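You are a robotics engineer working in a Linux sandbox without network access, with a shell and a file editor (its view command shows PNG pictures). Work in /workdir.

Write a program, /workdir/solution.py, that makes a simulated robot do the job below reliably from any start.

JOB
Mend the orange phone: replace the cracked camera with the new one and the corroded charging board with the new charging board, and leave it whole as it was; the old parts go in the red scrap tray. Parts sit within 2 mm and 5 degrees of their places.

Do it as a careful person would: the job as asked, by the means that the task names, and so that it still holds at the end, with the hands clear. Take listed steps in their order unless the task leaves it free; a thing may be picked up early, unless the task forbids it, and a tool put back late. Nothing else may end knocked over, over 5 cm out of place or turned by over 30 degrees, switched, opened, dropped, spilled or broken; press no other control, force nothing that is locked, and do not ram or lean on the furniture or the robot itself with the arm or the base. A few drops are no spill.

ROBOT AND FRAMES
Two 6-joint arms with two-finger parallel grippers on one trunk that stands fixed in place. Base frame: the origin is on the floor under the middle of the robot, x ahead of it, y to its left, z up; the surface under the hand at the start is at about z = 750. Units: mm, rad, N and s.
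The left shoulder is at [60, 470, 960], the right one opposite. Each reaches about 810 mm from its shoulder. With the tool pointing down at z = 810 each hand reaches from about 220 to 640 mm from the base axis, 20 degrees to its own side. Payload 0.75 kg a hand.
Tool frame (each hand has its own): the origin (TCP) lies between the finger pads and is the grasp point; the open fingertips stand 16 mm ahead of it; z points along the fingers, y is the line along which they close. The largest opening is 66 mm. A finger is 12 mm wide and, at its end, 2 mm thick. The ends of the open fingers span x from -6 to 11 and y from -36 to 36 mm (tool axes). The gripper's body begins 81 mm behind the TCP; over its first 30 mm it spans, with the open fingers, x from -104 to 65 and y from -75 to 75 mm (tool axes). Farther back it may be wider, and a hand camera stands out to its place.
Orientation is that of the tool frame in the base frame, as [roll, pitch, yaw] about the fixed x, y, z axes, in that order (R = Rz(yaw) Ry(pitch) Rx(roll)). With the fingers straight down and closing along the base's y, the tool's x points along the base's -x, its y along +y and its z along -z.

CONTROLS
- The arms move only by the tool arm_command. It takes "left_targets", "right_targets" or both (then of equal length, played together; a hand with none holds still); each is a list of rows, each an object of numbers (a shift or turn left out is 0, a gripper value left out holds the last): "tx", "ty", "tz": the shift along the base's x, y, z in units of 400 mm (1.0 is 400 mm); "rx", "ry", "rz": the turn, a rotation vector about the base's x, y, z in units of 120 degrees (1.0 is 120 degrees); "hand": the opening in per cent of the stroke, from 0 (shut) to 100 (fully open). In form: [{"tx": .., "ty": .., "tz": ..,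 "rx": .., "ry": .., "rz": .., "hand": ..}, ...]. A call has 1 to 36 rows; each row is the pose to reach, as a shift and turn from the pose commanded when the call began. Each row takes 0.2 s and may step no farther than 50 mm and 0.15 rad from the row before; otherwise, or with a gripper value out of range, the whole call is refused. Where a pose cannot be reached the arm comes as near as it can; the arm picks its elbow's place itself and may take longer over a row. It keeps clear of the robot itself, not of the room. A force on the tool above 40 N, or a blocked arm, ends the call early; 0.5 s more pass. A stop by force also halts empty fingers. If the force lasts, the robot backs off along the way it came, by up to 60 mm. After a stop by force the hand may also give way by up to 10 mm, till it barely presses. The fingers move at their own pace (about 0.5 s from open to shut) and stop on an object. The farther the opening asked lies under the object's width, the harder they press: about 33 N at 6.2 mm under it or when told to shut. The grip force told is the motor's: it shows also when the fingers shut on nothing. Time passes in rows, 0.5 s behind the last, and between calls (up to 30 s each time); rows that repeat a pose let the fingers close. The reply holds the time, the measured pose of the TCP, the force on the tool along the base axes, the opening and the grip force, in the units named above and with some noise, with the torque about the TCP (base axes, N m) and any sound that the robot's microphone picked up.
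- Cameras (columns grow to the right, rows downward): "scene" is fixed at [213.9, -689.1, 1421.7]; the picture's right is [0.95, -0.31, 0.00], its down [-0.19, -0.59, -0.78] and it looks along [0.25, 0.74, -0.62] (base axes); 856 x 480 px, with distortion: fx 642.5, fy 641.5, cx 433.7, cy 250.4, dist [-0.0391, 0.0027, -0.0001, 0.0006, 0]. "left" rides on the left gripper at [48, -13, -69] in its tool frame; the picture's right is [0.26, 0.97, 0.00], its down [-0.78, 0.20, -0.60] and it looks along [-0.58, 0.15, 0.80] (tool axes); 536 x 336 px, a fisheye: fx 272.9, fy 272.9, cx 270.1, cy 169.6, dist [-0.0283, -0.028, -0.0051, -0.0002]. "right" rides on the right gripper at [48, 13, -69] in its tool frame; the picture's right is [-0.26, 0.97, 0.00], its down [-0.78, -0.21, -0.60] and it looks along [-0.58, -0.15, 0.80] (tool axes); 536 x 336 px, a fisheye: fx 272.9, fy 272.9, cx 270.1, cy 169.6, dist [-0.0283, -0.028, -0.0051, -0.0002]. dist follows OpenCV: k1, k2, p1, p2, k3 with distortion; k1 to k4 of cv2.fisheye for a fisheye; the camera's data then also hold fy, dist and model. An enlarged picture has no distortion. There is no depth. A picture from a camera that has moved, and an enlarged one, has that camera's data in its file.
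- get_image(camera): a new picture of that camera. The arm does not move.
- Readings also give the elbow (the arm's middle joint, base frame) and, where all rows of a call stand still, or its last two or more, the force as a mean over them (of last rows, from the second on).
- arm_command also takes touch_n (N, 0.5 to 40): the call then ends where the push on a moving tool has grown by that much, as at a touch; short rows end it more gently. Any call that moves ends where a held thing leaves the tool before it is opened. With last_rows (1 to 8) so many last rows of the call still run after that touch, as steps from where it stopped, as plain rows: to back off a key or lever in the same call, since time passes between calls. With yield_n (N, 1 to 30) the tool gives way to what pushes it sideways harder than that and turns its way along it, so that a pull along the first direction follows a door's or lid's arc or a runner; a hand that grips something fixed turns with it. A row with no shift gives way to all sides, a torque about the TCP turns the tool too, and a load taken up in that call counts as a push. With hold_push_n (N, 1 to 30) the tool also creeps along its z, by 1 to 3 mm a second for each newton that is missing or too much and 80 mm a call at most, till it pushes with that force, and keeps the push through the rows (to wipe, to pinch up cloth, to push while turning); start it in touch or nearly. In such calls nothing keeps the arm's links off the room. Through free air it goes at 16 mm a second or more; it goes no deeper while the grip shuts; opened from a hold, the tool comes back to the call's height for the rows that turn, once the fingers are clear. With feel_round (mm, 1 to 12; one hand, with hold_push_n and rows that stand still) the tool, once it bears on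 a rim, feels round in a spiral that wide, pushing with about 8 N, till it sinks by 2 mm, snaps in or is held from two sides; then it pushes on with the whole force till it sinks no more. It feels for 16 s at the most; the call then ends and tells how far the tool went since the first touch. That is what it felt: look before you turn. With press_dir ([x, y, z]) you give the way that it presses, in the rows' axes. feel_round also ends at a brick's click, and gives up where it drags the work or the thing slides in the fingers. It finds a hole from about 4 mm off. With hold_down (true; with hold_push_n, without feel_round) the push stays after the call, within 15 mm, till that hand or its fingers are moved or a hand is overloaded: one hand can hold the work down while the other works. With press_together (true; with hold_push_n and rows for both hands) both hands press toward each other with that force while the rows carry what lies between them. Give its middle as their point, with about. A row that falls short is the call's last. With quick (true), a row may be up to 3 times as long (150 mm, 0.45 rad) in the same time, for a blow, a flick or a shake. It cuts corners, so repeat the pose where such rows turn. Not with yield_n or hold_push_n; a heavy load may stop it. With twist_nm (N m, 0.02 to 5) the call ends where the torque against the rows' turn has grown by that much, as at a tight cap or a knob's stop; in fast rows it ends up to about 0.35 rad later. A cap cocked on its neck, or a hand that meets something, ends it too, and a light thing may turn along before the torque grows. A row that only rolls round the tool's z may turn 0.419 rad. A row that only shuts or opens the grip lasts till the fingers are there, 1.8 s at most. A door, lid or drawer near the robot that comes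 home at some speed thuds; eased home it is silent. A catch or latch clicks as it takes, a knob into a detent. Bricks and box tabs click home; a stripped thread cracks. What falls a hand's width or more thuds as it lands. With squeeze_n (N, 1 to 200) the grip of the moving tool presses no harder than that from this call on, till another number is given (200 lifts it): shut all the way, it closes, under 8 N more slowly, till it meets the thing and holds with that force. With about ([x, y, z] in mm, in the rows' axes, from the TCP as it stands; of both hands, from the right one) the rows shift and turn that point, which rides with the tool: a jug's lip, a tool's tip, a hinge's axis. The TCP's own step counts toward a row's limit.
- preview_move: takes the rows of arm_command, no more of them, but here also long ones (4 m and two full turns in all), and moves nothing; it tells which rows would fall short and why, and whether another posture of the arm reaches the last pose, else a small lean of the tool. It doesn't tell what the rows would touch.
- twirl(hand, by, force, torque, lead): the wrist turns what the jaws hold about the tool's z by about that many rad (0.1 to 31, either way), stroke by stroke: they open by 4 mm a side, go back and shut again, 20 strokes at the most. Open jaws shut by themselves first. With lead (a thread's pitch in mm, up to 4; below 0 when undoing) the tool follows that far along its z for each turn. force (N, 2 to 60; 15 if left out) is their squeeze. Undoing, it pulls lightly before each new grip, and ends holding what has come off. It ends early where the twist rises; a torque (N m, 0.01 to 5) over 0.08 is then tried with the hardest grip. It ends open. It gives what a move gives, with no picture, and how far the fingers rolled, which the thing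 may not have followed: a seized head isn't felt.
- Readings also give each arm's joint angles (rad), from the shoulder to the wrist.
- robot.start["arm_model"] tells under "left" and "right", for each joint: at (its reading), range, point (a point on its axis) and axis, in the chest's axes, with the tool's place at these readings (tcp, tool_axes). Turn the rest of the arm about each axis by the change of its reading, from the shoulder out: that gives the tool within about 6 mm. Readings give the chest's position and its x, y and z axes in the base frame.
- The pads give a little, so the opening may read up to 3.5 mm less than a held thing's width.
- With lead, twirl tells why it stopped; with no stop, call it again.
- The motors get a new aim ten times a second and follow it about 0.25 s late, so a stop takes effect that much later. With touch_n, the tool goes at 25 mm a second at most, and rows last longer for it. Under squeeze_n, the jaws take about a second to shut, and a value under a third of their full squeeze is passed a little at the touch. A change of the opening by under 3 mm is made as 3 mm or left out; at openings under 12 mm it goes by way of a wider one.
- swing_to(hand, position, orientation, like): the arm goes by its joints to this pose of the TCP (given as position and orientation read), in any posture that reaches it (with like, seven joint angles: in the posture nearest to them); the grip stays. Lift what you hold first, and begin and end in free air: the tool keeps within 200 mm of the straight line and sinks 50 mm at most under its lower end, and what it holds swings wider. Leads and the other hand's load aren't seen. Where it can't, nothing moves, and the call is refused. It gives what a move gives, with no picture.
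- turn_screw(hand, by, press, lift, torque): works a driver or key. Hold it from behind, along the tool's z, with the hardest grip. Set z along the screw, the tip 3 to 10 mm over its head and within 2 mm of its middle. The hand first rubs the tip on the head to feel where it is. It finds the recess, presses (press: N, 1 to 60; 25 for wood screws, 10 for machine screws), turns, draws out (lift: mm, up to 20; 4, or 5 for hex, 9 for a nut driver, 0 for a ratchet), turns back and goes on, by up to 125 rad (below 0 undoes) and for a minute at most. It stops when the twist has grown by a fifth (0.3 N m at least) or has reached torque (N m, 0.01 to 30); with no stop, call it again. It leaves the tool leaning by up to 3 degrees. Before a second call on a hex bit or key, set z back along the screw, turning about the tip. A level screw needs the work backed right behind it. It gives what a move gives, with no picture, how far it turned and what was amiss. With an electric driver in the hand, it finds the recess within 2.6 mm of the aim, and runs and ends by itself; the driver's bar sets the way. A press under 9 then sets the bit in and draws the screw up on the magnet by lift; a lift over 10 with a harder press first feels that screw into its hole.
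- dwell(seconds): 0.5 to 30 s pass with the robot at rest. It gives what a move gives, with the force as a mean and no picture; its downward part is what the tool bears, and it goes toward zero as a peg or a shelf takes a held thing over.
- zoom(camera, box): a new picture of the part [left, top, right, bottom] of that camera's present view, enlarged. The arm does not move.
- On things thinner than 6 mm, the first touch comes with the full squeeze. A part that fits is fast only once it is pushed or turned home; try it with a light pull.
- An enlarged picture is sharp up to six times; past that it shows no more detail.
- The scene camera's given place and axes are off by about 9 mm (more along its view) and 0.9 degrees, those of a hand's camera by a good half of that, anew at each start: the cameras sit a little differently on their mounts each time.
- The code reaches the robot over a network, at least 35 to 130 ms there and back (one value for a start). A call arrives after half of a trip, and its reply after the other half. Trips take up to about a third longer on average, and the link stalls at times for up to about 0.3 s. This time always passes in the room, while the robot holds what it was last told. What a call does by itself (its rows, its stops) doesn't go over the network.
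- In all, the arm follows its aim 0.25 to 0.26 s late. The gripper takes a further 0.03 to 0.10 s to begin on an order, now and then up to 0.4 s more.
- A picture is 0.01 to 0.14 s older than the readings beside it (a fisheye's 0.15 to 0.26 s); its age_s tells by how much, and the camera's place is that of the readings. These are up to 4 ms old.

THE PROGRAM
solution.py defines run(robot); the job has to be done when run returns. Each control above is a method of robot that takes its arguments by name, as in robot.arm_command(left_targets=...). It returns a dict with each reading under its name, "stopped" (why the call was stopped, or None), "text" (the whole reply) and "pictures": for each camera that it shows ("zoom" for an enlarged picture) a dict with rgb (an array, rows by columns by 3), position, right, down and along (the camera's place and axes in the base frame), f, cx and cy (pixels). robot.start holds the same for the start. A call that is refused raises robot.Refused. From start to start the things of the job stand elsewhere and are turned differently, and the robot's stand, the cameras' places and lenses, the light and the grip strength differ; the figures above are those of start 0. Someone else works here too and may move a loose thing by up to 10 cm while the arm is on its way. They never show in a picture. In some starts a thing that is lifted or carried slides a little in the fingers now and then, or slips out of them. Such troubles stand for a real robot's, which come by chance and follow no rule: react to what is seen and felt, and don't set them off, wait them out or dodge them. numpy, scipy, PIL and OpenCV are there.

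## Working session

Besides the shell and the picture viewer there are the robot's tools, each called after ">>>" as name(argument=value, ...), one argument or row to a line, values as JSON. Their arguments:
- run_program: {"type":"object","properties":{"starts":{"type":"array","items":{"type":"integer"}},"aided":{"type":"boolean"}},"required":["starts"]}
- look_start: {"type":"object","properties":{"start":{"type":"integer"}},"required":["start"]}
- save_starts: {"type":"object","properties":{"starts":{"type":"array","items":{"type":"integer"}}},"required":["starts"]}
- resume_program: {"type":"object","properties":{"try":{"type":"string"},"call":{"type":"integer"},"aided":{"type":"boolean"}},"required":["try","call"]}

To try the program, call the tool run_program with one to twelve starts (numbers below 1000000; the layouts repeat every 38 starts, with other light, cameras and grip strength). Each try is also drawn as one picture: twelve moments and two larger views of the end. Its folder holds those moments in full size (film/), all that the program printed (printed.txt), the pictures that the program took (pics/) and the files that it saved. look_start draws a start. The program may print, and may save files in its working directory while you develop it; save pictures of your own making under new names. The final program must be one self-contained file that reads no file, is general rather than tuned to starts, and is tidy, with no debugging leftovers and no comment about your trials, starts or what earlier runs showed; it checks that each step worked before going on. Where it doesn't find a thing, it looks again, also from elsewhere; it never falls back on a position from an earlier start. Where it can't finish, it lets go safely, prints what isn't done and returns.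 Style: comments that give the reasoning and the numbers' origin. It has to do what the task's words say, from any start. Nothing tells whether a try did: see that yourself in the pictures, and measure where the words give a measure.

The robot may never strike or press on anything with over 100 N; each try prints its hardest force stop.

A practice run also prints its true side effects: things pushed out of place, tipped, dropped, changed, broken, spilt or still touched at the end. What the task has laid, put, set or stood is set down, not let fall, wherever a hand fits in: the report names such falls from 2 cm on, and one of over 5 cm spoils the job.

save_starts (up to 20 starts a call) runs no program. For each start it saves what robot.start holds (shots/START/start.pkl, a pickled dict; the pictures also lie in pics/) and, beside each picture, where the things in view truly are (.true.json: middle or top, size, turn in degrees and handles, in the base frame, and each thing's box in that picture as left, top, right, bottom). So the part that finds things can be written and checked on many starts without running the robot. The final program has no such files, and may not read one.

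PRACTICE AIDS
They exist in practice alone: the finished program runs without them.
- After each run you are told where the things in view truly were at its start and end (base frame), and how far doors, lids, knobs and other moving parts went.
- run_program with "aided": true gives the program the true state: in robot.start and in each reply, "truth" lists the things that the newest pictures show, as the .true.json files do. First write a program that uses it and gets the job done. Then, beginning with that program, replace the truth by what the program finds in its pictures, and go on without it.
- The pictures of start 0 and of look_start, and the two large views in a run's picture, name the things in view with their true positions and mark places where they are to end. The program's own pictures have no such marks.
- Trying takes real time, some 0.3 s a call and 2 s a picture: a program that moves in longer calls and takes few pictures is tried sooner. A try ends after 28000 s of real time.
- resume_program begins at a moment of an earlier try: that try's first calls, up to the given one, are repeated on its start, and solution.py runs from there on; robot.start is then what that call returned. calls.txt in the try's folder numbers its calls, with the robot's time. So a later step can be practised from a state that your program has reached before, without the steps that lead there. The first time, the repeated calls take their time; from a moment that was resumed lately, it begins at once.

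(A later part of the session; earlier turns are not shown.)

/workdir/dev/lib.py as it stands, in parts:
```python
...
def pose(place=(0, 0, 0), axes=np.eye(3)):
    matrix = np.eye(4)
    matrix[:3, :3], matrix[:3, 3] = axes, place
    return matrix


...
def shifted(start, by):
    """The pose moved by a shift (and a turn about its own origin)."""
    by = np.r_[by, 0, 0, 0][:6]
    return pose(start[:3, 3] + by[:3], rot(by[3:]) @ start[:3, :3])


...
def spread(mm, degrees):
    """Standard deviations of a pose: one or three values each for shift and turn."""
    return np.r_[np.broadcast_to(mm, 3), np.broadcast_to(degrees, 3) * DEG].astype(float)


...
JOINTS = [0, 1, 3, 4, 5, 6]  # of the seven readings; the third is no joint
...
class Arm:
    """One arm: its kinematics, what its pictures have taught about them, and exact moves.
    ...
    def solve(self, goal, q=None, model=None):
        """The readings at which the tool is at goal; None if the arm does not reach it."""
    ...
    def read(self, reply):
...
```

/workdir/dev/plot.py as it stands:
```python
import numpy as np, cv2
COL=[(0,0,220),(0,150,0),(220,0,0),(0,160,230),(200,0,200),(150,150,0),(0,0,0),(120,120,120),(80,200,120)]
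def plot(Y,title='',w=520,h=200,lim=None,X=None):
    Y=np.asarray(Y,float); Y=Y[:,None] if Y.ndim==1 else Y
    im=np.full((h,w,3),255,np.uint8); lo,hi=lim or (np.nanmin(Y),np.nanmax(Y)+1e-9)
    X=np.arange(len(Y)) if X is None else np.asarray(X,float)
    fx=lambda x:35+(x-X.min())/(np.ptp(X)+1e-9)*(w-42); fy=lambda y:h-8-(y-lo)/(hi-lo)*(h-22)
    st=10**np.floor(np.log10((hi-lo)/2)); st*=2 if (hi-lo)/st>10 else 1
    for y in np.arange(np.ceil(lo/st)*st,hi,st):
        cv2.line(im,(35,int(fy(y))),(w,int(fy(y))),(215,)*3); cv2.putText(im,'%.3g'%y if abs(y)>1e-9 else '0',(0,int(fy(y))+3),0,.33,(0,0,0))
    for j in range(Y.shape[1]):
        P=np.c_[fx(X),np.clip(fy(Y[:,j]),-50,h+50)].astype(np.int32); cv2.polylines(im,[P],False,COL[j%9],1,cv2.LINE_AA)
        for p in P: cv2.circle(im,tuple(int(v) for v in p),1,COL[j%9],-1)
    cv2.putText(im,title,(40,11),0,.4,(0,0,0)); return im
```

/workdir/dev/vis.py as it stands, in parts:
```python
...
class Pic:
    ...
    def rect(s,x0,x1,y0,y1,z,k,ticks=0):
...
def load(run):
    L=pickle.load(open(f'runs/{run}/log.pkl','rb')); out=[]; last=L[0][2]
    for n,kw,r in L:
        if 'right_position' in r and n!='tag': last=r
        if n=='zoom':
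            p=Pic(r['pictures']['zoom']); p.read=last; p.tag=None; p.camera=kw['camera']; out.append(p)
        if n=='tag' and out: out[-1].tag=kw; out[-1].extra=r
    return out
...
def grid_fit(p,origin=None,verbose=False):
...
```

View /workdir/start0/pics/000_scene.png

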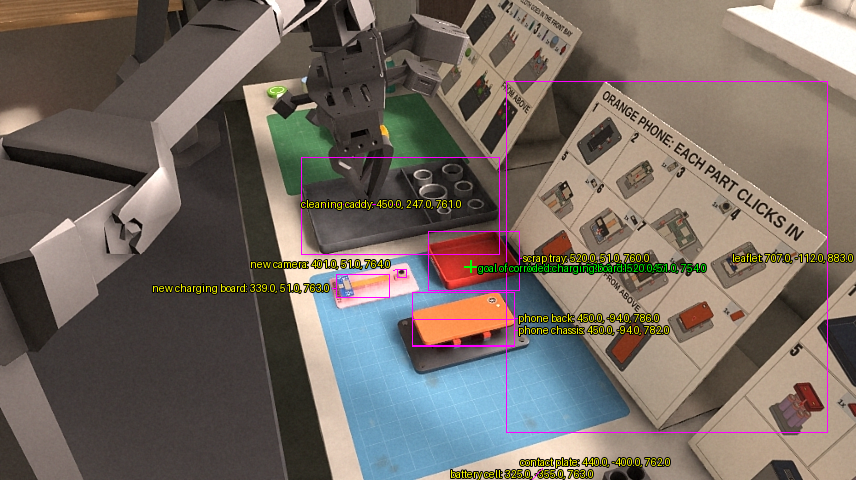

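```bash
cd /workdir; cat runs/006_start0/out.txt | head -80; python3 - <<'E'
import pickle,numpy as np
np.set_printoptions(precision=1,suppress=True,linewidth=220)
L=pickle.load(open('runs/006_start0/log.pkl','rb'))
n=0
for e in L:
    if e[0]=='follow':
        a=e[2]; n+=1
        if n<45: print(e[1],'step',a[0]*1e3,'lag',a[1]*1e3,'lo',a[2]*1e3,'hi',a[3]*1e3)
E
```

```text
[8] mount [ 40.16  12.71 -70.72] [-0.33 -0.19  0.22] 0.9208333333333333 [0.14 0.19 0.11] [0.1  0.12 0.06]
[9] look [ -40.15 -117.76  143.92] corr [12.66  7.64 -1.68] [-4.81 -2.21  1.09] 0.6893203883495146 [0.9  0.86 0.49]
[11] look [ -47.78 -100.38  108.63] corr [-5.52 -1.   -0.17] [-0.26 -0.52 -0.36] 0.7730829420970265 [0.67 0.65 0.39]
[13] look [-42.82 -48.69 100.53] corr [-1.39  0.21  0.14] [ 0.6  -2.    0.03] 0.9650924024640657 [0.43 0.47 0.28]
[15] look [ 0.99 -1.67 90.01] corr [ 1.32 -2.48  2.03] [ 0.12 -0.47  0.08] 0.8781869688385269 [0.31 0.46 0.22]
[17] look [-0.69 -1.83 68.23] corr [ 0.68 -0.44  0.03] [ 0.2   0.03 -0.06] 0.9137931034482759 [0.22 0.37 0.18]
[25]       settle 8 [-0.28  0.74 -0.55] [-0.05  0.19 -0.09]
[26] look [ 0.59 -1.13 71.03] corr [ 0.21 -0.29 -0.03] [-0.06 -0.07  0.11] 0.9149659863945578 [0.24 0.38 0.18]
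[34]       settle 8 [-1.34 -0.74 -0.92] [-0.03  0.15 -0.08]
[42]       settle 8 [-1.25  1.31 -0.55] [ 0.34 -0.01  0.08]
[50]       settle 8 [-0.66 -0.36 -1.2 ] [-0.05  0.3   0.03]
[51] look [-2.37 -0.48 71.16] corr [-0.5   0.41 -0.12] [ 0.15  0.07 -0.11] 0.902027027027027 [0.24 0.38 0.19]
[59]       settle 8 [-1.63 -0.82 -0.87] [-0.13  0.74 -0.12]
[67]       settle 8 [-1.04 -0.6  -0.18] [ 0.1   0.65 -0.07]
[75]       settle 8 [-0.96 -0.95 -0.22] [-0.41  0.36  0.04]
[76] look [ 0.83  0.41 70.58] corr [-0.47 -1.38  0.47] [-0.3   0.15  0.1 ] 0.9052631578947369 [0.24 0.4  0.19]
[84]       settle 8 [ 0.3  -0.47 -0.42] [-0.21  0.17  0.01]
[92]       settle 8 [0.79 1.48 1.8 ] [ 0.44 -0.09 -0.13]
[98]       settle 6 [-0.04  0.12  0.29] [ 0.35 -0.31 -0.02]
[99] look [-1.84 -0.05 69.86] corr [-0.04  0.99 -0.29] [ 0.25  0.03 -0.03] 0.9090909090909091 [0.23 0.37 0.18]
[101]       settle 2 [-0.19  0.17 -0.34] [ 0.08 -0.07 -0.13]
[109]       settle 8 [1.35 2.42 0.76] [0.33 0.09 0.  ]
[111]       settle 2 [ 0.15 -0.05 -0.31] [-0.13 -0.11 -0.24]
[112] look [ 0.36 -0.39 71.02] corr [ 1.03 -0.33  0.09] [-0.13 -0.29 -0.04] 0.9246575342465754 [0.23 0.39 0.18]
[120]       settle 8 [-0.48 -0.2  -2.17] [0.07 0.21 0.19]
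[128]       settle 8 [ 0.65  0.51 -1.48] [ 0.55 -0.1   0.04]
[136]       settle 8 [ 0.11 -0.82  1.25] [-0.23  0.35  0.02]
[137] look [-1.    3.89 72.62] corr [-0.26  0.16 -0.06] [ 0.16  0.13 -0.02] 0.9063545150501672 [0.24 0.38 0.18]
[140]       settle 3 [ 0.   -0.23  0.01] [-0.14  0.27  0.  ]
[148]       settle 8 [-0.08  0.45  1.28] [ 0.63 -0.08 -0.05]
[156]       settle 8 [-0.93  1.08  0.44] [ 0.58  0.66 -0.08]
[157] look [ 0.3  -0.68 69.95] corr [0.4  0.08 0.05] [-0.08 -0.13  0.06] 0.9134948096885813 [0.23 0.39 0.18]
[165]       settle 8 [0.57 0.99 0.25] [0.58 0.1  0.12]
[173]       settle 8 [1.29 1.03 1.35] [ 0.24  0.01 -0.  ]
[181]       settle 8 [1.19 1.5  0.24] [0.15 0.43 0.03]
[182] look [-1.77 -0.34 68.79] corr [ 0.41  0.5  -0.46] [ 0.16 -0.2  -0.01] 0.9094076655052264 [0.23 0.38 0.18]
[190]       settle 8 [-0.21 -0.43  0.26] [ 0.08  0.47 -0.02]
[198]       settle 8 [-0.04 -0.17 -0.42] [ 0.39  0.06 -0.11]
[206]       settle 8 [-1.24  0.39 -0.53] [-0.26  0.85 -0.07]
[207] look [ 1.06 -1.77 72.33] corr [-0.98 -0.89  0.34] [-0.22  0.22  0.04] 0.8817567567567568 [0.25 0.41 0.18]
[207] real time 174
10 step [  -9.3   64.8   21.2   99.9 -119.4  -32.5] lag [-3.4  1.  -6.3 -2.4  3.5  1.2] lo [ -8.7 -29.5 -19.1 -21.9  -1.2  -7.1] hi [ 5.8 -5.2 -3.  18.1  6.8  8.3]
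12 step [  68.9  127.4 -188.3    8.4   62.6   61.8] lag [-2.3 -1.9  4.7 -4.1 -8.4 -3.6] lo [ -9.9 -31.  -15.3 -22.2  -5.4  -8.8] hi [ 3.9 -6.7  0.8 14.8  0.   5.4]
14 step [   1.7  246.4 -418.6   15.4  198.6   -8.2] lag [-1.2 -5.6  3.4 -0.8  0.4  3.7] lo [ -9.9 -35.4 -12.6 -22.3  -5.1  -5.9] hi [  3.3 -11.2   3.5  14.2   0.4   5.7]
16 step [  1.7  34.3   5.2   3.7 -33.8   7.3] lag [ -0.6   2.4 -11.2   1.8   5.6  -3.9] lo [-10.  -34.8 -13.  -22.2  -0.6  -6.1] hi [ 3.  -9.2 -5.5 15.1  1.9  2.6]
18 step [ 1.3  0.  -8.3  0.   4.  -2.5] lag [ 0.5 -1.1 -5.9  2.  -0.3 -1.2] lo [ -9.9 -34.8 -17.7 -22.2  -0.6  -6.7] hi [ 3.3 -9.2 -5.9 15.1  1.7  2.5]
19 step [ 1.2  0.  -6.9  0.   0.   0. ] lag [ 1.1  0.  -4.2  2.2  4.6 -0.5] lo [ -9.9 -34.8 -21.  -22.2  -0.6  -6.7] hi [ 3.8 -9.2 -6.1 15.1  1.7  2.5]
20 step [ 1.9 -2.5  0.   0.   0.   0. ] lag [ 1.1 -1.8  3.1  3.5 -6.3 -1.4] lo [ -9.9 -35.7 -21.  -22.2  -0.6  -6.7] hi [ 4.4 -9.3 -6.1 15.1  1.7  2.5]
21 step [ 0.   0.   0.   6.5 -2.2 -2.5] lag [ 0.3 -0.7  1.1 -1.5  1.7  3.2] lo [ -9.9 -35.7 -21.  -22.3   0.2  -5.1] hi [ 4.4 -9.3 -6.1 13.9  2.2  2.6]
22 step [0.  0.  0.  0.  2.9 2.6] lag [-0.3  1.2 -1.7  2.9  3.9  0.6] lo [ -9.9 -35.7 -21.  -22.3   0.3  -5.1] hi [ 4.4 -9.3 -6.1 13.9  4.2  2.9]
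23 step [0.  0.  0.  0.  2.2 0. ] lag [ 0.1 -0.2  0.6  0.   1.7  0.1] lo [ -9.9 -35.7 -21.  -22.3   0.3  -5.1] hi [ 4.4 -9.3 -6.1 13.9  5.   2.9]
24 step [0.  0.  0.  0.  2.5 0. ] lag [0.3 0.1 0.2 0.  2.2 0.2] lo [ -9.9 -35.7 -21.  -22.3   0.3  -5.1] hi [ 4.4 -9.3 -6.1 13.9  6.1  2.9]
25 step [0.9 0.  0.  0.  2.6 2.6] lag [ 1.2  1.6 -1.7  0.4 -0.2  2.6] lo [ -9.9 -35.7 -21.  -22.3   0.3  -5.1] hi [ 5.  -9.3 -6.1 13.9  6.   4.2]
27 step [0.  0.  0.  0.  0.  3.4] lag [ 0.3 -1.6  3.7 -0.  -7.   2.2] lo [ -9.9 -35.7 -21.  -22.3   0.3  -5. ] hi [ 5.  -9.3 -6.1 13.9  6.   5.3]
28 step [ 0.   0.   0.   2.6 -1.4  0. ] lag [-0.3  0.1  4.2  0.4 -5.2 -0.3] lo [ -9.9 -35.7 -21.  -22.3  -2.3  -5. ] hi [ 5.  -9.3 -6.1 14.1  6.   5.3]
29 step [0.  3.1 0.  0.  0.  0. ] lag [0.4 1.  1.2 5.3 0.6 0.1] lo [ -9.9 -35.7 -21.  -22.3  -2.3  -5. ] hi [ 5.  -8.7 -6.1 14.1  6.   5.3]
30 step [0.  1.9 0.  5.8 0.  0. ] lag [ 0.1 -0.6  0.5  5.  -3.7  0.2] lo [ -9.9 -35.7 -21.  -22.1  -2.3  -5. ] hi [ 5.  -9.1 -6.1 18.1  6.   5.3]
31 step [ 0.   0.   0.   5.2 -2.7  0. ] lag [-0.2  0.3 -0.1  4.6  1.5 -0.8] lo [ -9.9 -35.7 -21.  -21.9  -1.5  -5. ] hi [ 5.  -9.1 -6.1 21.8  6.   5.3]
32 step [0.  0.  0.  3.9 1.5 0. ] lag [ 1.2  0.7 -0.3 -2.3  3.4  0.9] lo [ -9.9 -35.7 -21.  -21.9  -1.5  -5. ] hi [ 5.  -9.1 -6.1 20.6  7.7  5.3]
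33 step [0.  0.  0.  0.  3.4 0. ] lag [-0.1 -0.4 -2.   2.5 -2.7  1. ] lo [ -9.9 -35.7 -21.  -21.9  -1.5  -5. ] hi [ 5.  -9.1 -6.1 20.6  6.3  5.3]
34 step [ 1.1 -1.3  0.   0.  -5.   2.3] lag [ 0.7 -0.3  4.1  0.2  1.4  1.9] lo [ -9.9 -35.8 -21.  -21.9  -0.4  -5. ] hi [ 5.3 -9.1 -6.1 20.6  6.4  6.2]
35 step [ 2.1  4.1  0.   0.  -5.   3.5] lag [ 2.1  2.1  5.2  0.1 -8.1  3.1] lo [ -9.9 -35.7 -21.  -21.9  -6.9  -5. ] hi [ 6.4 -7.4 -6.1 20.6  6.1  7.7]
36 step [ 2.2  4.8  0.   0.  -2.3  3.1] lag [-0.6 -6.3  3.2  1.3 -1.8  0.5] lo [ -9.9 -36.  -21.  -21.9  -7.8  -5. ] hi [  6.1 -12.4  -6.1  20.6   6.    8. ]
37 step [ 0.  -4.6  0.   0.   1.8  0. ] lag [ 0.8 -4.   1.1  1.6 -0.1  2.1] lo [ -9.9 -39.2 -21.  -21.9  -7.8  -5. ] hi [  6.1 -12.5  -6.1  20.6   6.    8. ]
38 step [ 0.  -3.2  0.   3.5  0.   2.1] lag [-0.4 -0.1  5.9 -3.4 -0.  -6.3] lo [ -9.9 -39.2 -21.  -22.   -7.8  -5. ] hi [  6.1 -12.5  -6.1  18.9   6.    4.8]
39 step [-1.6  0.   6.2  0.   0.  -8.3] lag [ 3.8 -0.4 -1.1  0.7  0.  -2.5] lo [ -8.  -39.2 -21.1 -22.   -7.8  -7. ] hi [  6.1 -12.5  -7.   18.9   6.    4.7]
40 step [ 4.1 -1.5  0.   0.   0.  -2.2] lag [0.4 0.8 2.4 3.6 9.9 2.7] lo [ -8.  -38.8 -21.1 -22.   -7.8  -5.7] hi [  6.4 -12.5  -7.   18.9   6.    4.7]
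41 step [ 1.7  2.1  0.   0.  12.1  5.3] lag [-1.9  1.3 -0.2  1.1  3.9 -0.1] lo [ -8.  -38.8 -21.1 -22.   -7.4  -5.7] hi [  5.5 -11.9  -7.   18.9   9.1   4.6]
42 step [-1.5  0.   2.9  0.   0.   0. ] lag [ 3.1 -0.9  4.1  0.8 -6.2  1. ] lo [ -6.4 -38.8 -21.  -22.   -7.4  -5.7] hi [  5.5 -11.9  -4.9  18.9   9.1   4.6]
43 step [ 5.5  0.   0.   0.  19.3  3.9] lag [ -0.9   0.5   7.4   3.7 -10.3   1.5] lo [ -6.5 -38.8 -21.  -22.   -9.   -5.7] hi [  4.8 -11.9  -4.9  18.9   0.9   5.4]
44 step [  0.  -19.7  45.9   0.  -53.1   3.8] lag [ 0.3 -0.7  3.9  1.3 -0.6 -0.8] lo [ -6.5 -39.4 -19.6 -22.   -9.5  -5.7] hi [  4.8 -12.   -1.8  18.9   0.6   5. ]
45 step [0.  0.  2.7 3.5 0.  0. ] lag [ 0.3  0.4 -0.2 -3.1  6.3  0.7] lo [ -6.5 -39.4 -19.6 -22.1  -9.5  -5.7] hi [  4.8 -12.   -1.9  17.3   0.6   5. ]
46 step [-0.9  0.   0.   0.   6.2 -2.9] lag [ 3.1  0.8 -0.8  1.6 -0.5  0.2] lo [ -4.9 -39.4 -19.6 -22.1  -9.5  -5.6] hi [  4.9 -12.   -1.9  17.3   0.2   5. ]
47 step [3.7 0.  0.  0.  0.  0. ] lag [ 0.   1.2 -1.   5.1  7.4 -0.6] lo [ -4.9 -39.4 -19.6 -22.1  -9.5  -5.6] hi [  4.9 -12.   -1.9  17.3   0.2   5. ]
48 step [0.  1.2 0.  5.3 4.7 0. ] lag [ 1.1 -0.   2.5 -1.  -0.7  0.5] lo [ -4.9 -39.4 -19.6 -22.1  -9.6  -5.6] hi [  4.9 -12.   -1.9  16.6  -0.3   5. ]
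49 step [0.8 0.  2.2 0.  0.  0. ] lag [ 0.3  1.6  0.4  2.1  1.2 -1. ] lo [ -4.9 -39.4 -19.6 -22.1  -9.6  -5.6] hi [  5.  -12.   -1.7  16.6  -0.3   5. ]
50 step [0.  2.  0.  2.9 1.3 0. ] lag [ 0.1  0.8  2.7  0.8 -1.2  0.4] lo [ -4.9 -39.3 -19.6 -22.1  -9.6  -5.6] hi [  5.  -11.6  -1.7  17.   -0.9   5. ]
52 step [ 0.   4.   0.   0.  -5.7 -2.4] lag [-0.6 -1.1  0.8  3.2  1.8  2.8] lo [ -4.9 -39.4 -19.6 -22.1  -8.1  -4.1] hi [  5.  -12.1  -1.7  17.   -0.9   5. ]
53 step [0.  0.  0.  0.  2.2 4.4] lag [0.7 0.4 1.6 2.2 1.5 0.3] lo [ -4.9 -39.4 -19.6 -22.1  -8.1  -4.1] hi [  5.  -12.1  -1.7  17.   -0.1   5.3]
54 step [0.  0.  0.  4.7 4.2 0. ] lag [-0.8  0.8 -0.3  4.3  0.4 -3. ] lo [ -4.9 -39.4 -19.6 -21.9  -8.1  -4.1] hi [  5.  -12.1  -1.7  20.5   0.2   5.3]
55 step [0.8 1.2 0.  0.  0.  0. ] lag [ 0.5 -0.1  1.9 -0.2  7.3  0.2] lo [ -4.9 -39.4 -19.6 -21.9  -8.1  -4.1] hi [  5.2 -12.2  -1.7  20.5   0.2   5.3]
56 step [0.  0.  0.  0.  9.8 0. ] lag [ 0.1  0.5  2.8 -0.3 -2.3  1.2] lo [ -4.9 -39.4 -19.6 -21.9  -8.3  -4.1] hi [  5.2 -12.2  -1.7  20.5  -1.6   5.3]
57 step [0. 3. 0. 0. 0. 0.] lag [-0.1 -0.3  3.5  1.7 -1.5 -0.6] lo [ -4.9 -39.4 -19.6 -21.9  -8.3  -4.1] hi [  5.2 -12.3  -1.7  20.5  -1.6   5.3]
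58 step [0.  0.  2.6 2.6 0.  0. ] lag [ 0.5 -0.2 -2.6 -0.3  2.4 -0.2] lo [ -4.9 -39.4 -19.6 -21.9  -8.3  -4.1] hi [  5.2 -12.3  -3.1  20.3  -1.6   5.3]
59 step [ 0.  -1.6  0.   0.   0.  -2.3] lag [-0.8  0.   3.1  4.4  4.7 -0.3] lo [ -4.9 -39.3 -19.6 -21.9  -8.3  -4.3] hi [  5.2 -12.3  -3.1  20.3  -1.6   5.3]
```

```bash
cd /workdir; cat > dev/an1.py <<'E'
import pickle,numpy as np,sys,cv2
sys.path.insert(0,'dev')
from lib import *
from plot import plot
np.set_printoptions(precision=1,suppress=True,linewidth=220)
L=pickle.load(open('runs/006_start0/log.pkl','rb'))
class R: start=L[0][2]
A=Arm(R,'right')
cmd=None; rows=[]
for e in L:
    if e[0]=='swing_to' and e[1]['hand']=='right':
        cmd=pose(e[1]['position'],Rotation.from_euler('xyz',e[1]['orientation']).as_matrix()); A.read(e[2])
    elif e[0]=='arm_command' and 'right_targets' in e[1]:
        A.read(e[2]); aims=[]
        for r in e[1]['right_targets']:
            c=shifted(cmd,np.array([r[k] for k in('tx','ty','tz','rx','ry','rz')])*spread(400,120)); aims.append(A.solve(c,A.q,A.forward))
        cmd=c
        rows.append((aims[-2],aims[-1],A.q.copy(),np.array(e[2]['right_joint angles'])[JOINTS],e[2]['clock'],len(aims)))
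    elif e[0]=='zoom': pass
rows=rows[8:70]
print([round(r[4],2) for r in rows[:20]],[r[5] for r in rows[:20]])
ims=[]
for j in range(6):
    Y=np.array([[r[k][j] for k in range(4)] for r in rows])*1e3; Y-=Y[:,2].mean()
    ims.append(plot(Y,'j%d red=peak aim green=last aim blue=q(pose) orange=q(read)'%j,700,260,(-45,35)))
cv2.imwrite('pics/t.png',np.vstack([np.hstack(ims[i:i+2]) for i in (0,2,4)]))
print(L[20][2].keys() if isinstance(L[20][2],dict) else L[20])
for e in L[30:40]:
    if e[0]=='arm_command': print(e[2]['text']); print(e[2]['right_position'],e[2]['right_orientation']); break
E
python3 dev/an1.py
```

```text
[18.4, 19.8, 21.1, 22.5, 23.8, 25.2, 26.7, 28.0, 29.4, 30.8, 32.3, 33.7, 35.1, 36.4, 37.9, 39.2, 40.8, 42.2, 43.5, 44.9] [4, 4, 4, 4, 4, 4, 4, 4, 4, 4, 4, 4, 4, 4, 4, 4, 4, 4, 4, 4]
dict_keys(['stopped', 'text', '0.84 times; it has an f, cx and cy of its own', 'truth', 'pictures'])
clock: 15.7
left_position: [299.4, 298.9, 1043.8]
left_orientation: [3.129, -0.016, 3.142]
left_wrist_force: [2.7, -3.3, 1.5]
left_ft_torque: [0.03, -0.06, 0.08]
left_opening: 66.0
left_finger_force: 0.0
left_joint angles: [0.621, -0.199, 0.0, 1.845, 0.0, 1.517, 0.62]
left_elbow: [59.2, 471.1, 1266.0]
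right_position: [448.5, -103.2, 823.8]
right_orientation: [3.064, -0.1, -3.138]
right_wrist_force: [-5.3, -2.9, -0.4]
right_ft_torque: [0.11, -0.03, -0.05]
right_opening: 66.0
right_finger_force: 0.1
right_joint angles: [0.71, 0.803, 0.0, 1.121, 0.131, 1.246, 0.667]
right_elbow: [255.1, -302.1, 1125.0]
right joints allow a turn about the tool's z of: [2.269, -3.665]
chest position: [-0.0, 0.1, 960.1]
chest axes: [[1.0, 0.0, 0.0], [0.0, 1.0, 0.0], [0.0, 0.0, 1.0]]
[448.5, -103.2, 823.8] [3.064, -0.1, -3.138]
```

View /workdir/pics/t.png

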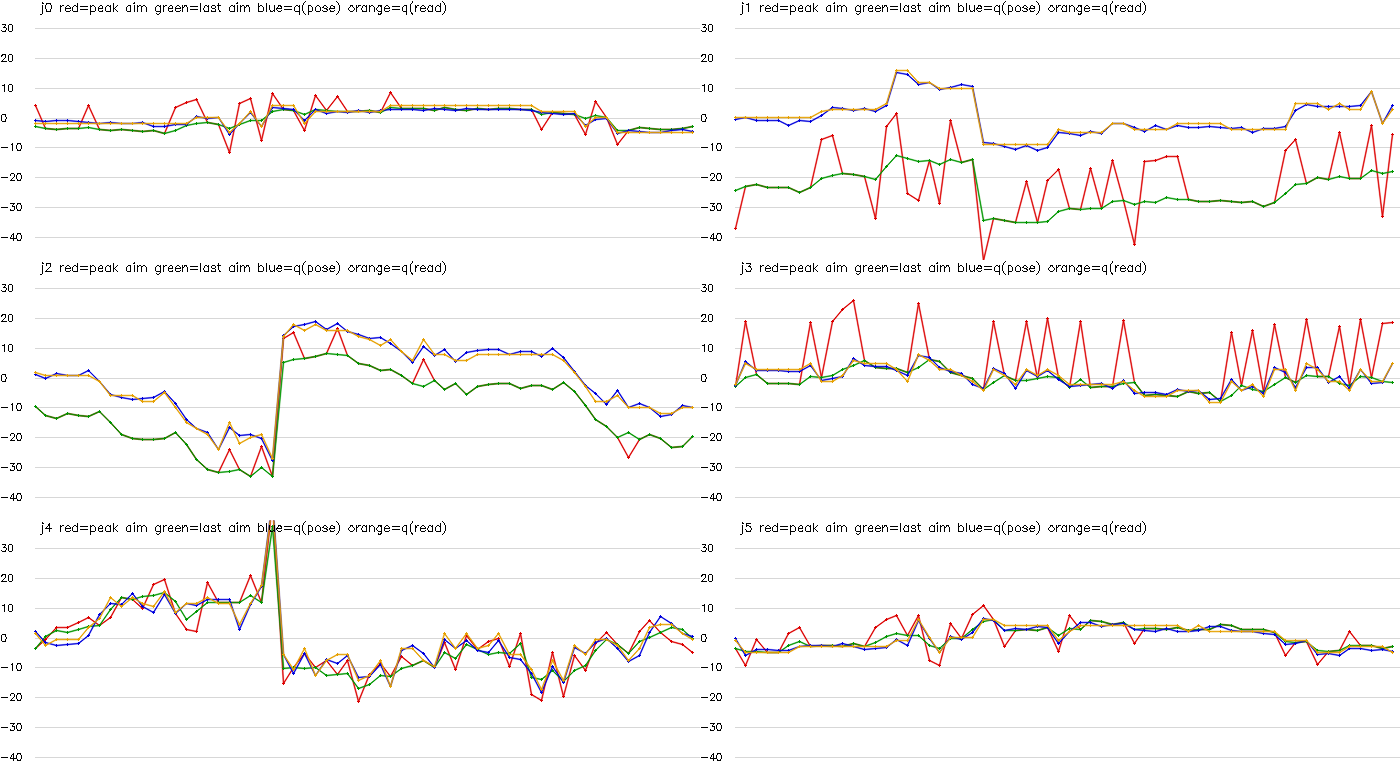

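```bash
cd /workdir; cat > dev/t.py <<'E'
import sys; sys.path.insert(0,'dev')
from vis import *
P=load('004_start0')
print(len(P))
for i,p in enumerate(P): print(i,p.camera,p.rgb.shape,round(p.f),p.nom[:3,3],p.tag)
E
python3 dev/t.py; ls pics | head -80; cat shots/0/pics/000_scene.true.json | head -c 2500
```

```text
38
0 right (536, 536, 3) 230 [ 369.5 -189.4  923.3] finger
1 right (536, 536, 3) 489 [ 369.5 -189.4  923.3] fingerM
2 right (536, 536, 3) 230 [ 369.4 -189.5  922.9] finger
3 right (536, 536, 3) 489 [ 369.4 -189.5  922.9] fingerM
4 right (536, 536, 3) 230 [ 369.5 -189.7  922.6] finger
5 right (536, 536, 3) 489 [ 369.5 -189.7  922.6] fingerM
6 right (536, 536, 3) 230 [ 369.4 -189.9  922.1] finger
7 right (536, 536, 3) 489 [ 369.4 -189.9  922.1] fingerM
8 right (536, 536, 3) 230 [ 404.  -156.4  919.2] roll
9 right (536, 536, 3) 230 [ 382.2 -167.4  919.7] roll
10 right (536, 536, 3) 230 [ 367.9 -215.1  920.4] roll
11 right (536, 536, 3) 230 [ 382.  -237.5  919.8] roll
12 right (536, 536, 3) 230 [401.6 -87.8 926.8] view
13 right (536, 536, 3) 489 [401.6 -87.8 926.8] viewM
14 right (536, 536, 3) 230 [360.5 -85.5 898.5] view
15 right (536, 536, 3) 489 [360.5 -85.5 898.5] viewM
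16 right (536, 536, 3) 230 [439.2 -85.  906.4] view
17 right (536, 536, 3) 489 [439.2 -85.  906.4] viewM
18 right (536, 536, 3) 230 [ 419.5 -172.   900. ] view
19 right (536, 536, 3) 489 [ 419.5 -172.   900.1] viewM
20 right (536, 536, 3) 230 [443.  -24.5 905.2] view
21 right (536, 536, 3) 489 [443.  -24.5 905.2] viewM
22 right (536, 536, 3) 230 [430.8 -76.8 974.5] view
23 right (536, 536, 3) 489 [430.9 -76.8 974.4] viewM
24 right (536, 536, 3) 230 [328.5 -82.3 881.5] view
25 right (536, 536, 3) 489 [328.5 -82.3 881.5] viewM
26 right (536, 536, 3) 230 [287.   39.5 890.6] view
27 right (536, 536, 3) 489 [287.   39.5 890.6] viewM
28 right (536, 536, 3) 230 [348.   32.4 889.9] view
29 right (536, 536, 3) 489 [348.   32.4 889.9] viewM
30 right (536, 536, 3) 230 [286.2 -17.6 861.8] view
31 right (536, 536, 3) 489 [286.2 -17.6 861.8] viewM
32 right (536, 536, 3) 230 [353.6 -21.4 867.6] view
33 right (536, 536, 3) 489 [353.6 -21.4 867.6] viewM
34 right (536, 536, 3) 230 [397.9  24.2 894.7] view
35 right (536, 536, 3) 489 [397.9  24.2 894.7] viewM
36 right (536, 536, 3) 125 [397.9  24.2 894.7] None
37 right (536, 536, 3) 858 [397.9  24.2 894.7] None
t.png
{"time_s": 0.0, "things": [{"name": "phone chassis", "centre": [450.0, -94.0, 782.0], "size": [64.0, 134.0, 5.0], "yaw": -90.0, "tilt": 0, "foot_top_z": [780.0, 785.0], "box": [412, 319, 514, 346]}, {"name": "new camera", "centre": [401.0, 51.0, 764.0], "size": [12.0, 12.0, 5.0], "yaw": -90.0, "tilt": 0, "foot_top_z": [761.0, 766.0], "box": [397, 269, 406, 277]}, {"name": "new charging board", "centre": [339.0, 51.0, 763.0], "size": [48.0, 80.0, 4.0], "yaw": -90.0, "tilt": 0, "foot_top_z": [761.0, 765.0], "box": [336, 274, 389, 297]}, {"name": "phone back", "centre": [450.0, -94.0, 786.0], "size": [64.0, 134.0, 6.0], "yaw": -90.0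, "tilt": 0, "foot_top_z": [783.0, 790.0], "box": [412, 292, 514, 345]}, {"name": "red scrap tray", "top": [520.0, 51.0, 754.0], "size": [92.0, 116.0], "yaw": -90.0}, {"name": "scrap tray", "centre": [520.0, 51.0, 760.0], "size": [100.0, 124.0, 20.0], "yaw": -90.0, "tilt": 0, "foot_top_z": [750.0, 770.0], "box": [428, 231, 519, 290]}, {"name": "cleaning caddy", "centre": [450.0, 247.0, 761.0], "size": [196.0, 322.0, 22.0], "yaw": -90.0, "tilt": 0, "foot_top_z": [750.0, 772.0], "box": [301, 157, 499, 254]}, {"name": "battery cell", "centre": [325.0, -355.0, 763.0], "size": [18.0, 18.0, 65.0], "yaw": -90.0, "tilt": 90, "foot_top_z": [754.0, 773.0], "box": [450, 501, 466, 506]}, {"name": "battery cell", "centre": [325.0, -389.0, 763.0], "size": [18.0, 18.0, 65.0], "yaw": -90.0, "tilt": 90, "foot_top_z": [754.0, 773.0]}, {"name": "battery cell", "centre": [325.0, -423.0, 763.0], "size": [18.0, 18.0, 65.0], "yaw": -90.0, "tilt": 90, "foot_top_z": [754.0, 773.0]}, {"name": "leaflet", "centre": [707.0, -112.0, 883.0], "size": [420.0, 193.0, 265.0], "yaw": -86.0, "tilt": 0, "foot_top_z": [750.0, 1015.0], "box": [506, 81, 827, 432]}, {"name": "contact plate", "centre": [440.0, -400.0, 762.0], "size": [69.0, 47.0, 2.0], "yaw": -90.0, "tilt": 0, "foot_top_z": [761.0, 763.0], "box": [520, 492, 564, 505]}, {"name": "battery cell", "centre": [325.0, -457.0, 763.0], "size": [18.0, 18.0, 65.0], "yaw": -90.0, "tilt": 90, "foot_top_z": [754.0, 773.0]}]}
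```

```bash
cd /workdir; cat > dev/t.py <<'E'
import sys; sys.path.insert(0,'dev')
from vis import *
P=load('004_start0')
ims=[P[i].rgb[:,:,::-1] for i in (14,19,25,27,29,37)]
cv2.imwrite('pics/t.png',np.vstack([np.hstack(ims[:3]),np.hstack([cv2.resize(i,(536,536)) for i in ims[3:]])]))
E
python3 dev/t.py
```

```text
(no output)
```

View /workdir/pics/t.png

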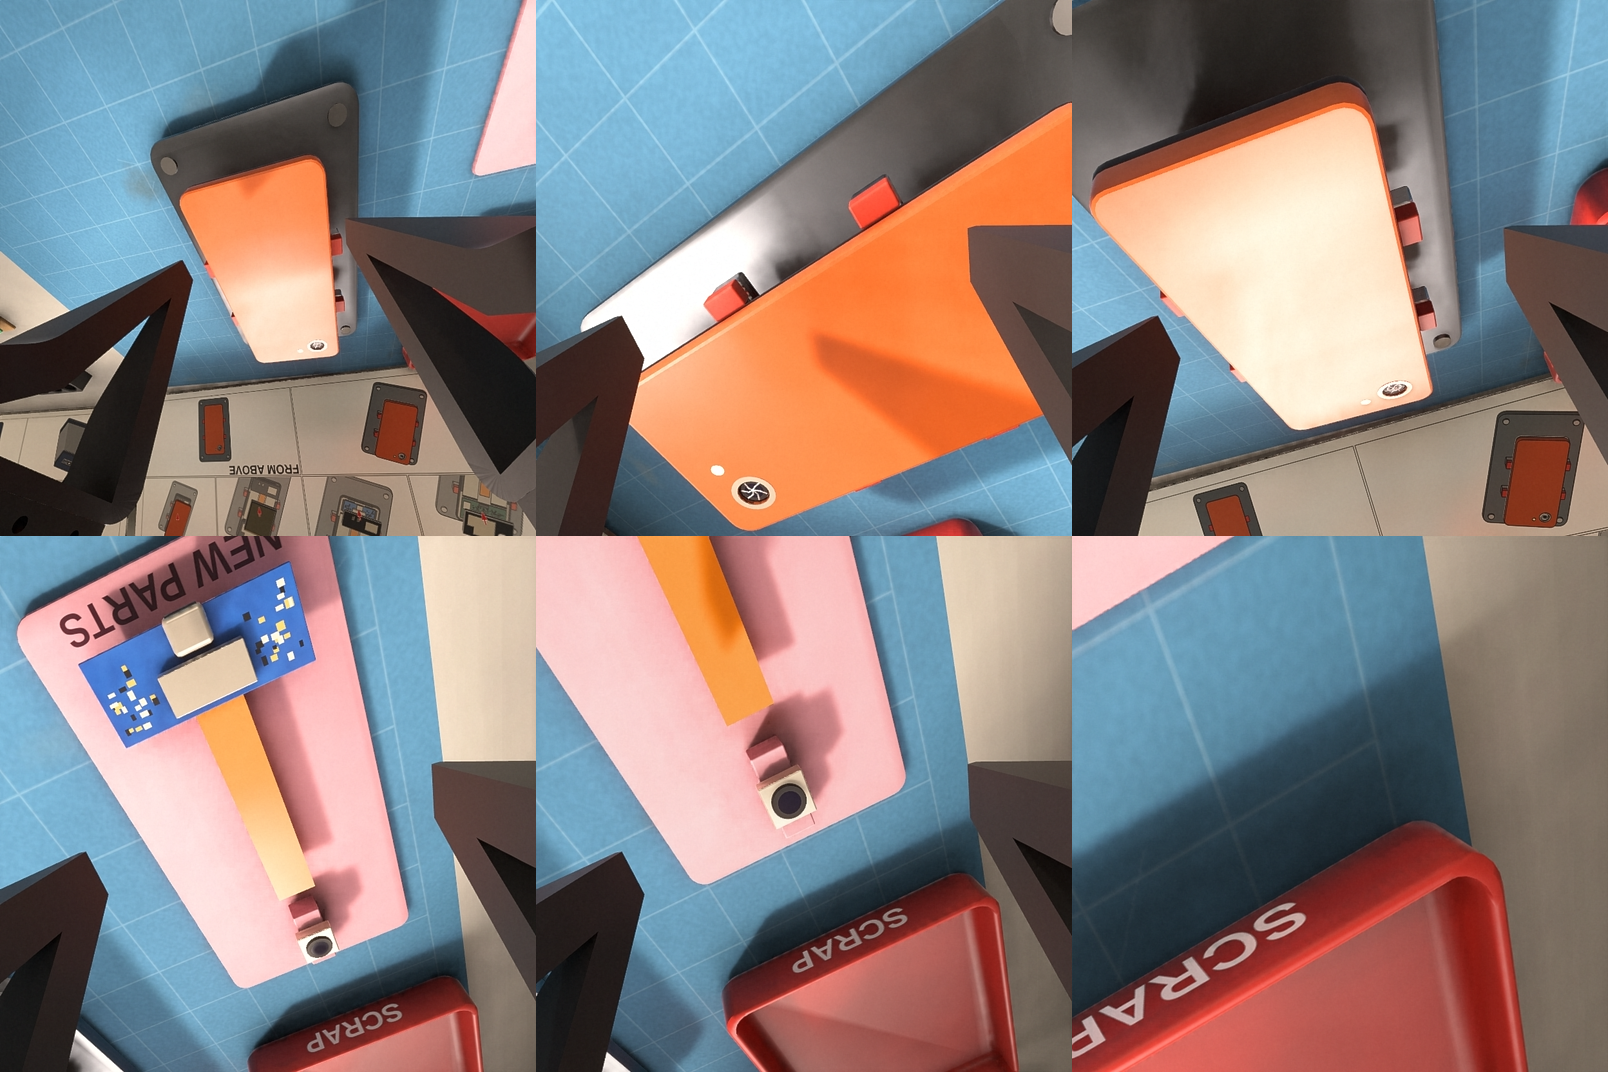

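```bash
cd /workdir; sed -n 80,90p dev/vis.py; cat > dev/t.py <<'E'
import sys; sys.path.insert(0,'dev')
from vis import *
P=load('004_start0')
import inspect
out=[]
for i in (12,18,20):
    p=P[i]; 
    r=grid_fit(p,origin=np.array([450-2.5,-94+12.4]))
    print(p.pose[:3,3],p.nom[:3,3])
    p.pose[:3,3]-=[450,-94,750]
    out.append(np.hstack([p.rect(-95,95,-60,60,z,4,10) for z in (8,33)]))
cv2.imwrite('pics/t.png',np.vstack(out))
E
python3 dev/t.py
```

```text
        g=np.c_[n*p.f/Q[:,2:],-(n*Q[:,:2]).sum(1)*p.f/Q[:,2]**2]; J=-np.c_[g,np.cross(Q,g)]
        W=w/(1+(e/s)**2)**2*(d[:,2]<-.3)*(abs((N@pose[:3,:3].T)[i,1-k])<.15)
        x=-np.linalg.solve(J.T@(J*W[:,None]),J.T@(W*e)); pose=pose@T(rv(x[3:]),x[:3])
    good=abs(e)<1
    if verbose: print('grid n',len(e),'inl',good.sum(),'rms %.2f'%np.sqrt((e[good]**2).mean()),'rot',np.degrees(lg(pose[:3,:3]@p.nom[:3,:3].T)),'dz %.1f'%(pose[2,3]-p.nom[2,3]),'dxy mod',(pose[:2,3]-p.nom[:2,3])%25)
    return pose,good.sum()
[401.6 -87.8 926.8] [401.6 -87.8 926.8]
[ 419.5 -172.   900. ] [ 419.5 -172.   900. ]
[443.  -24.5 905.2] [443.  -24.5 905.2]
```

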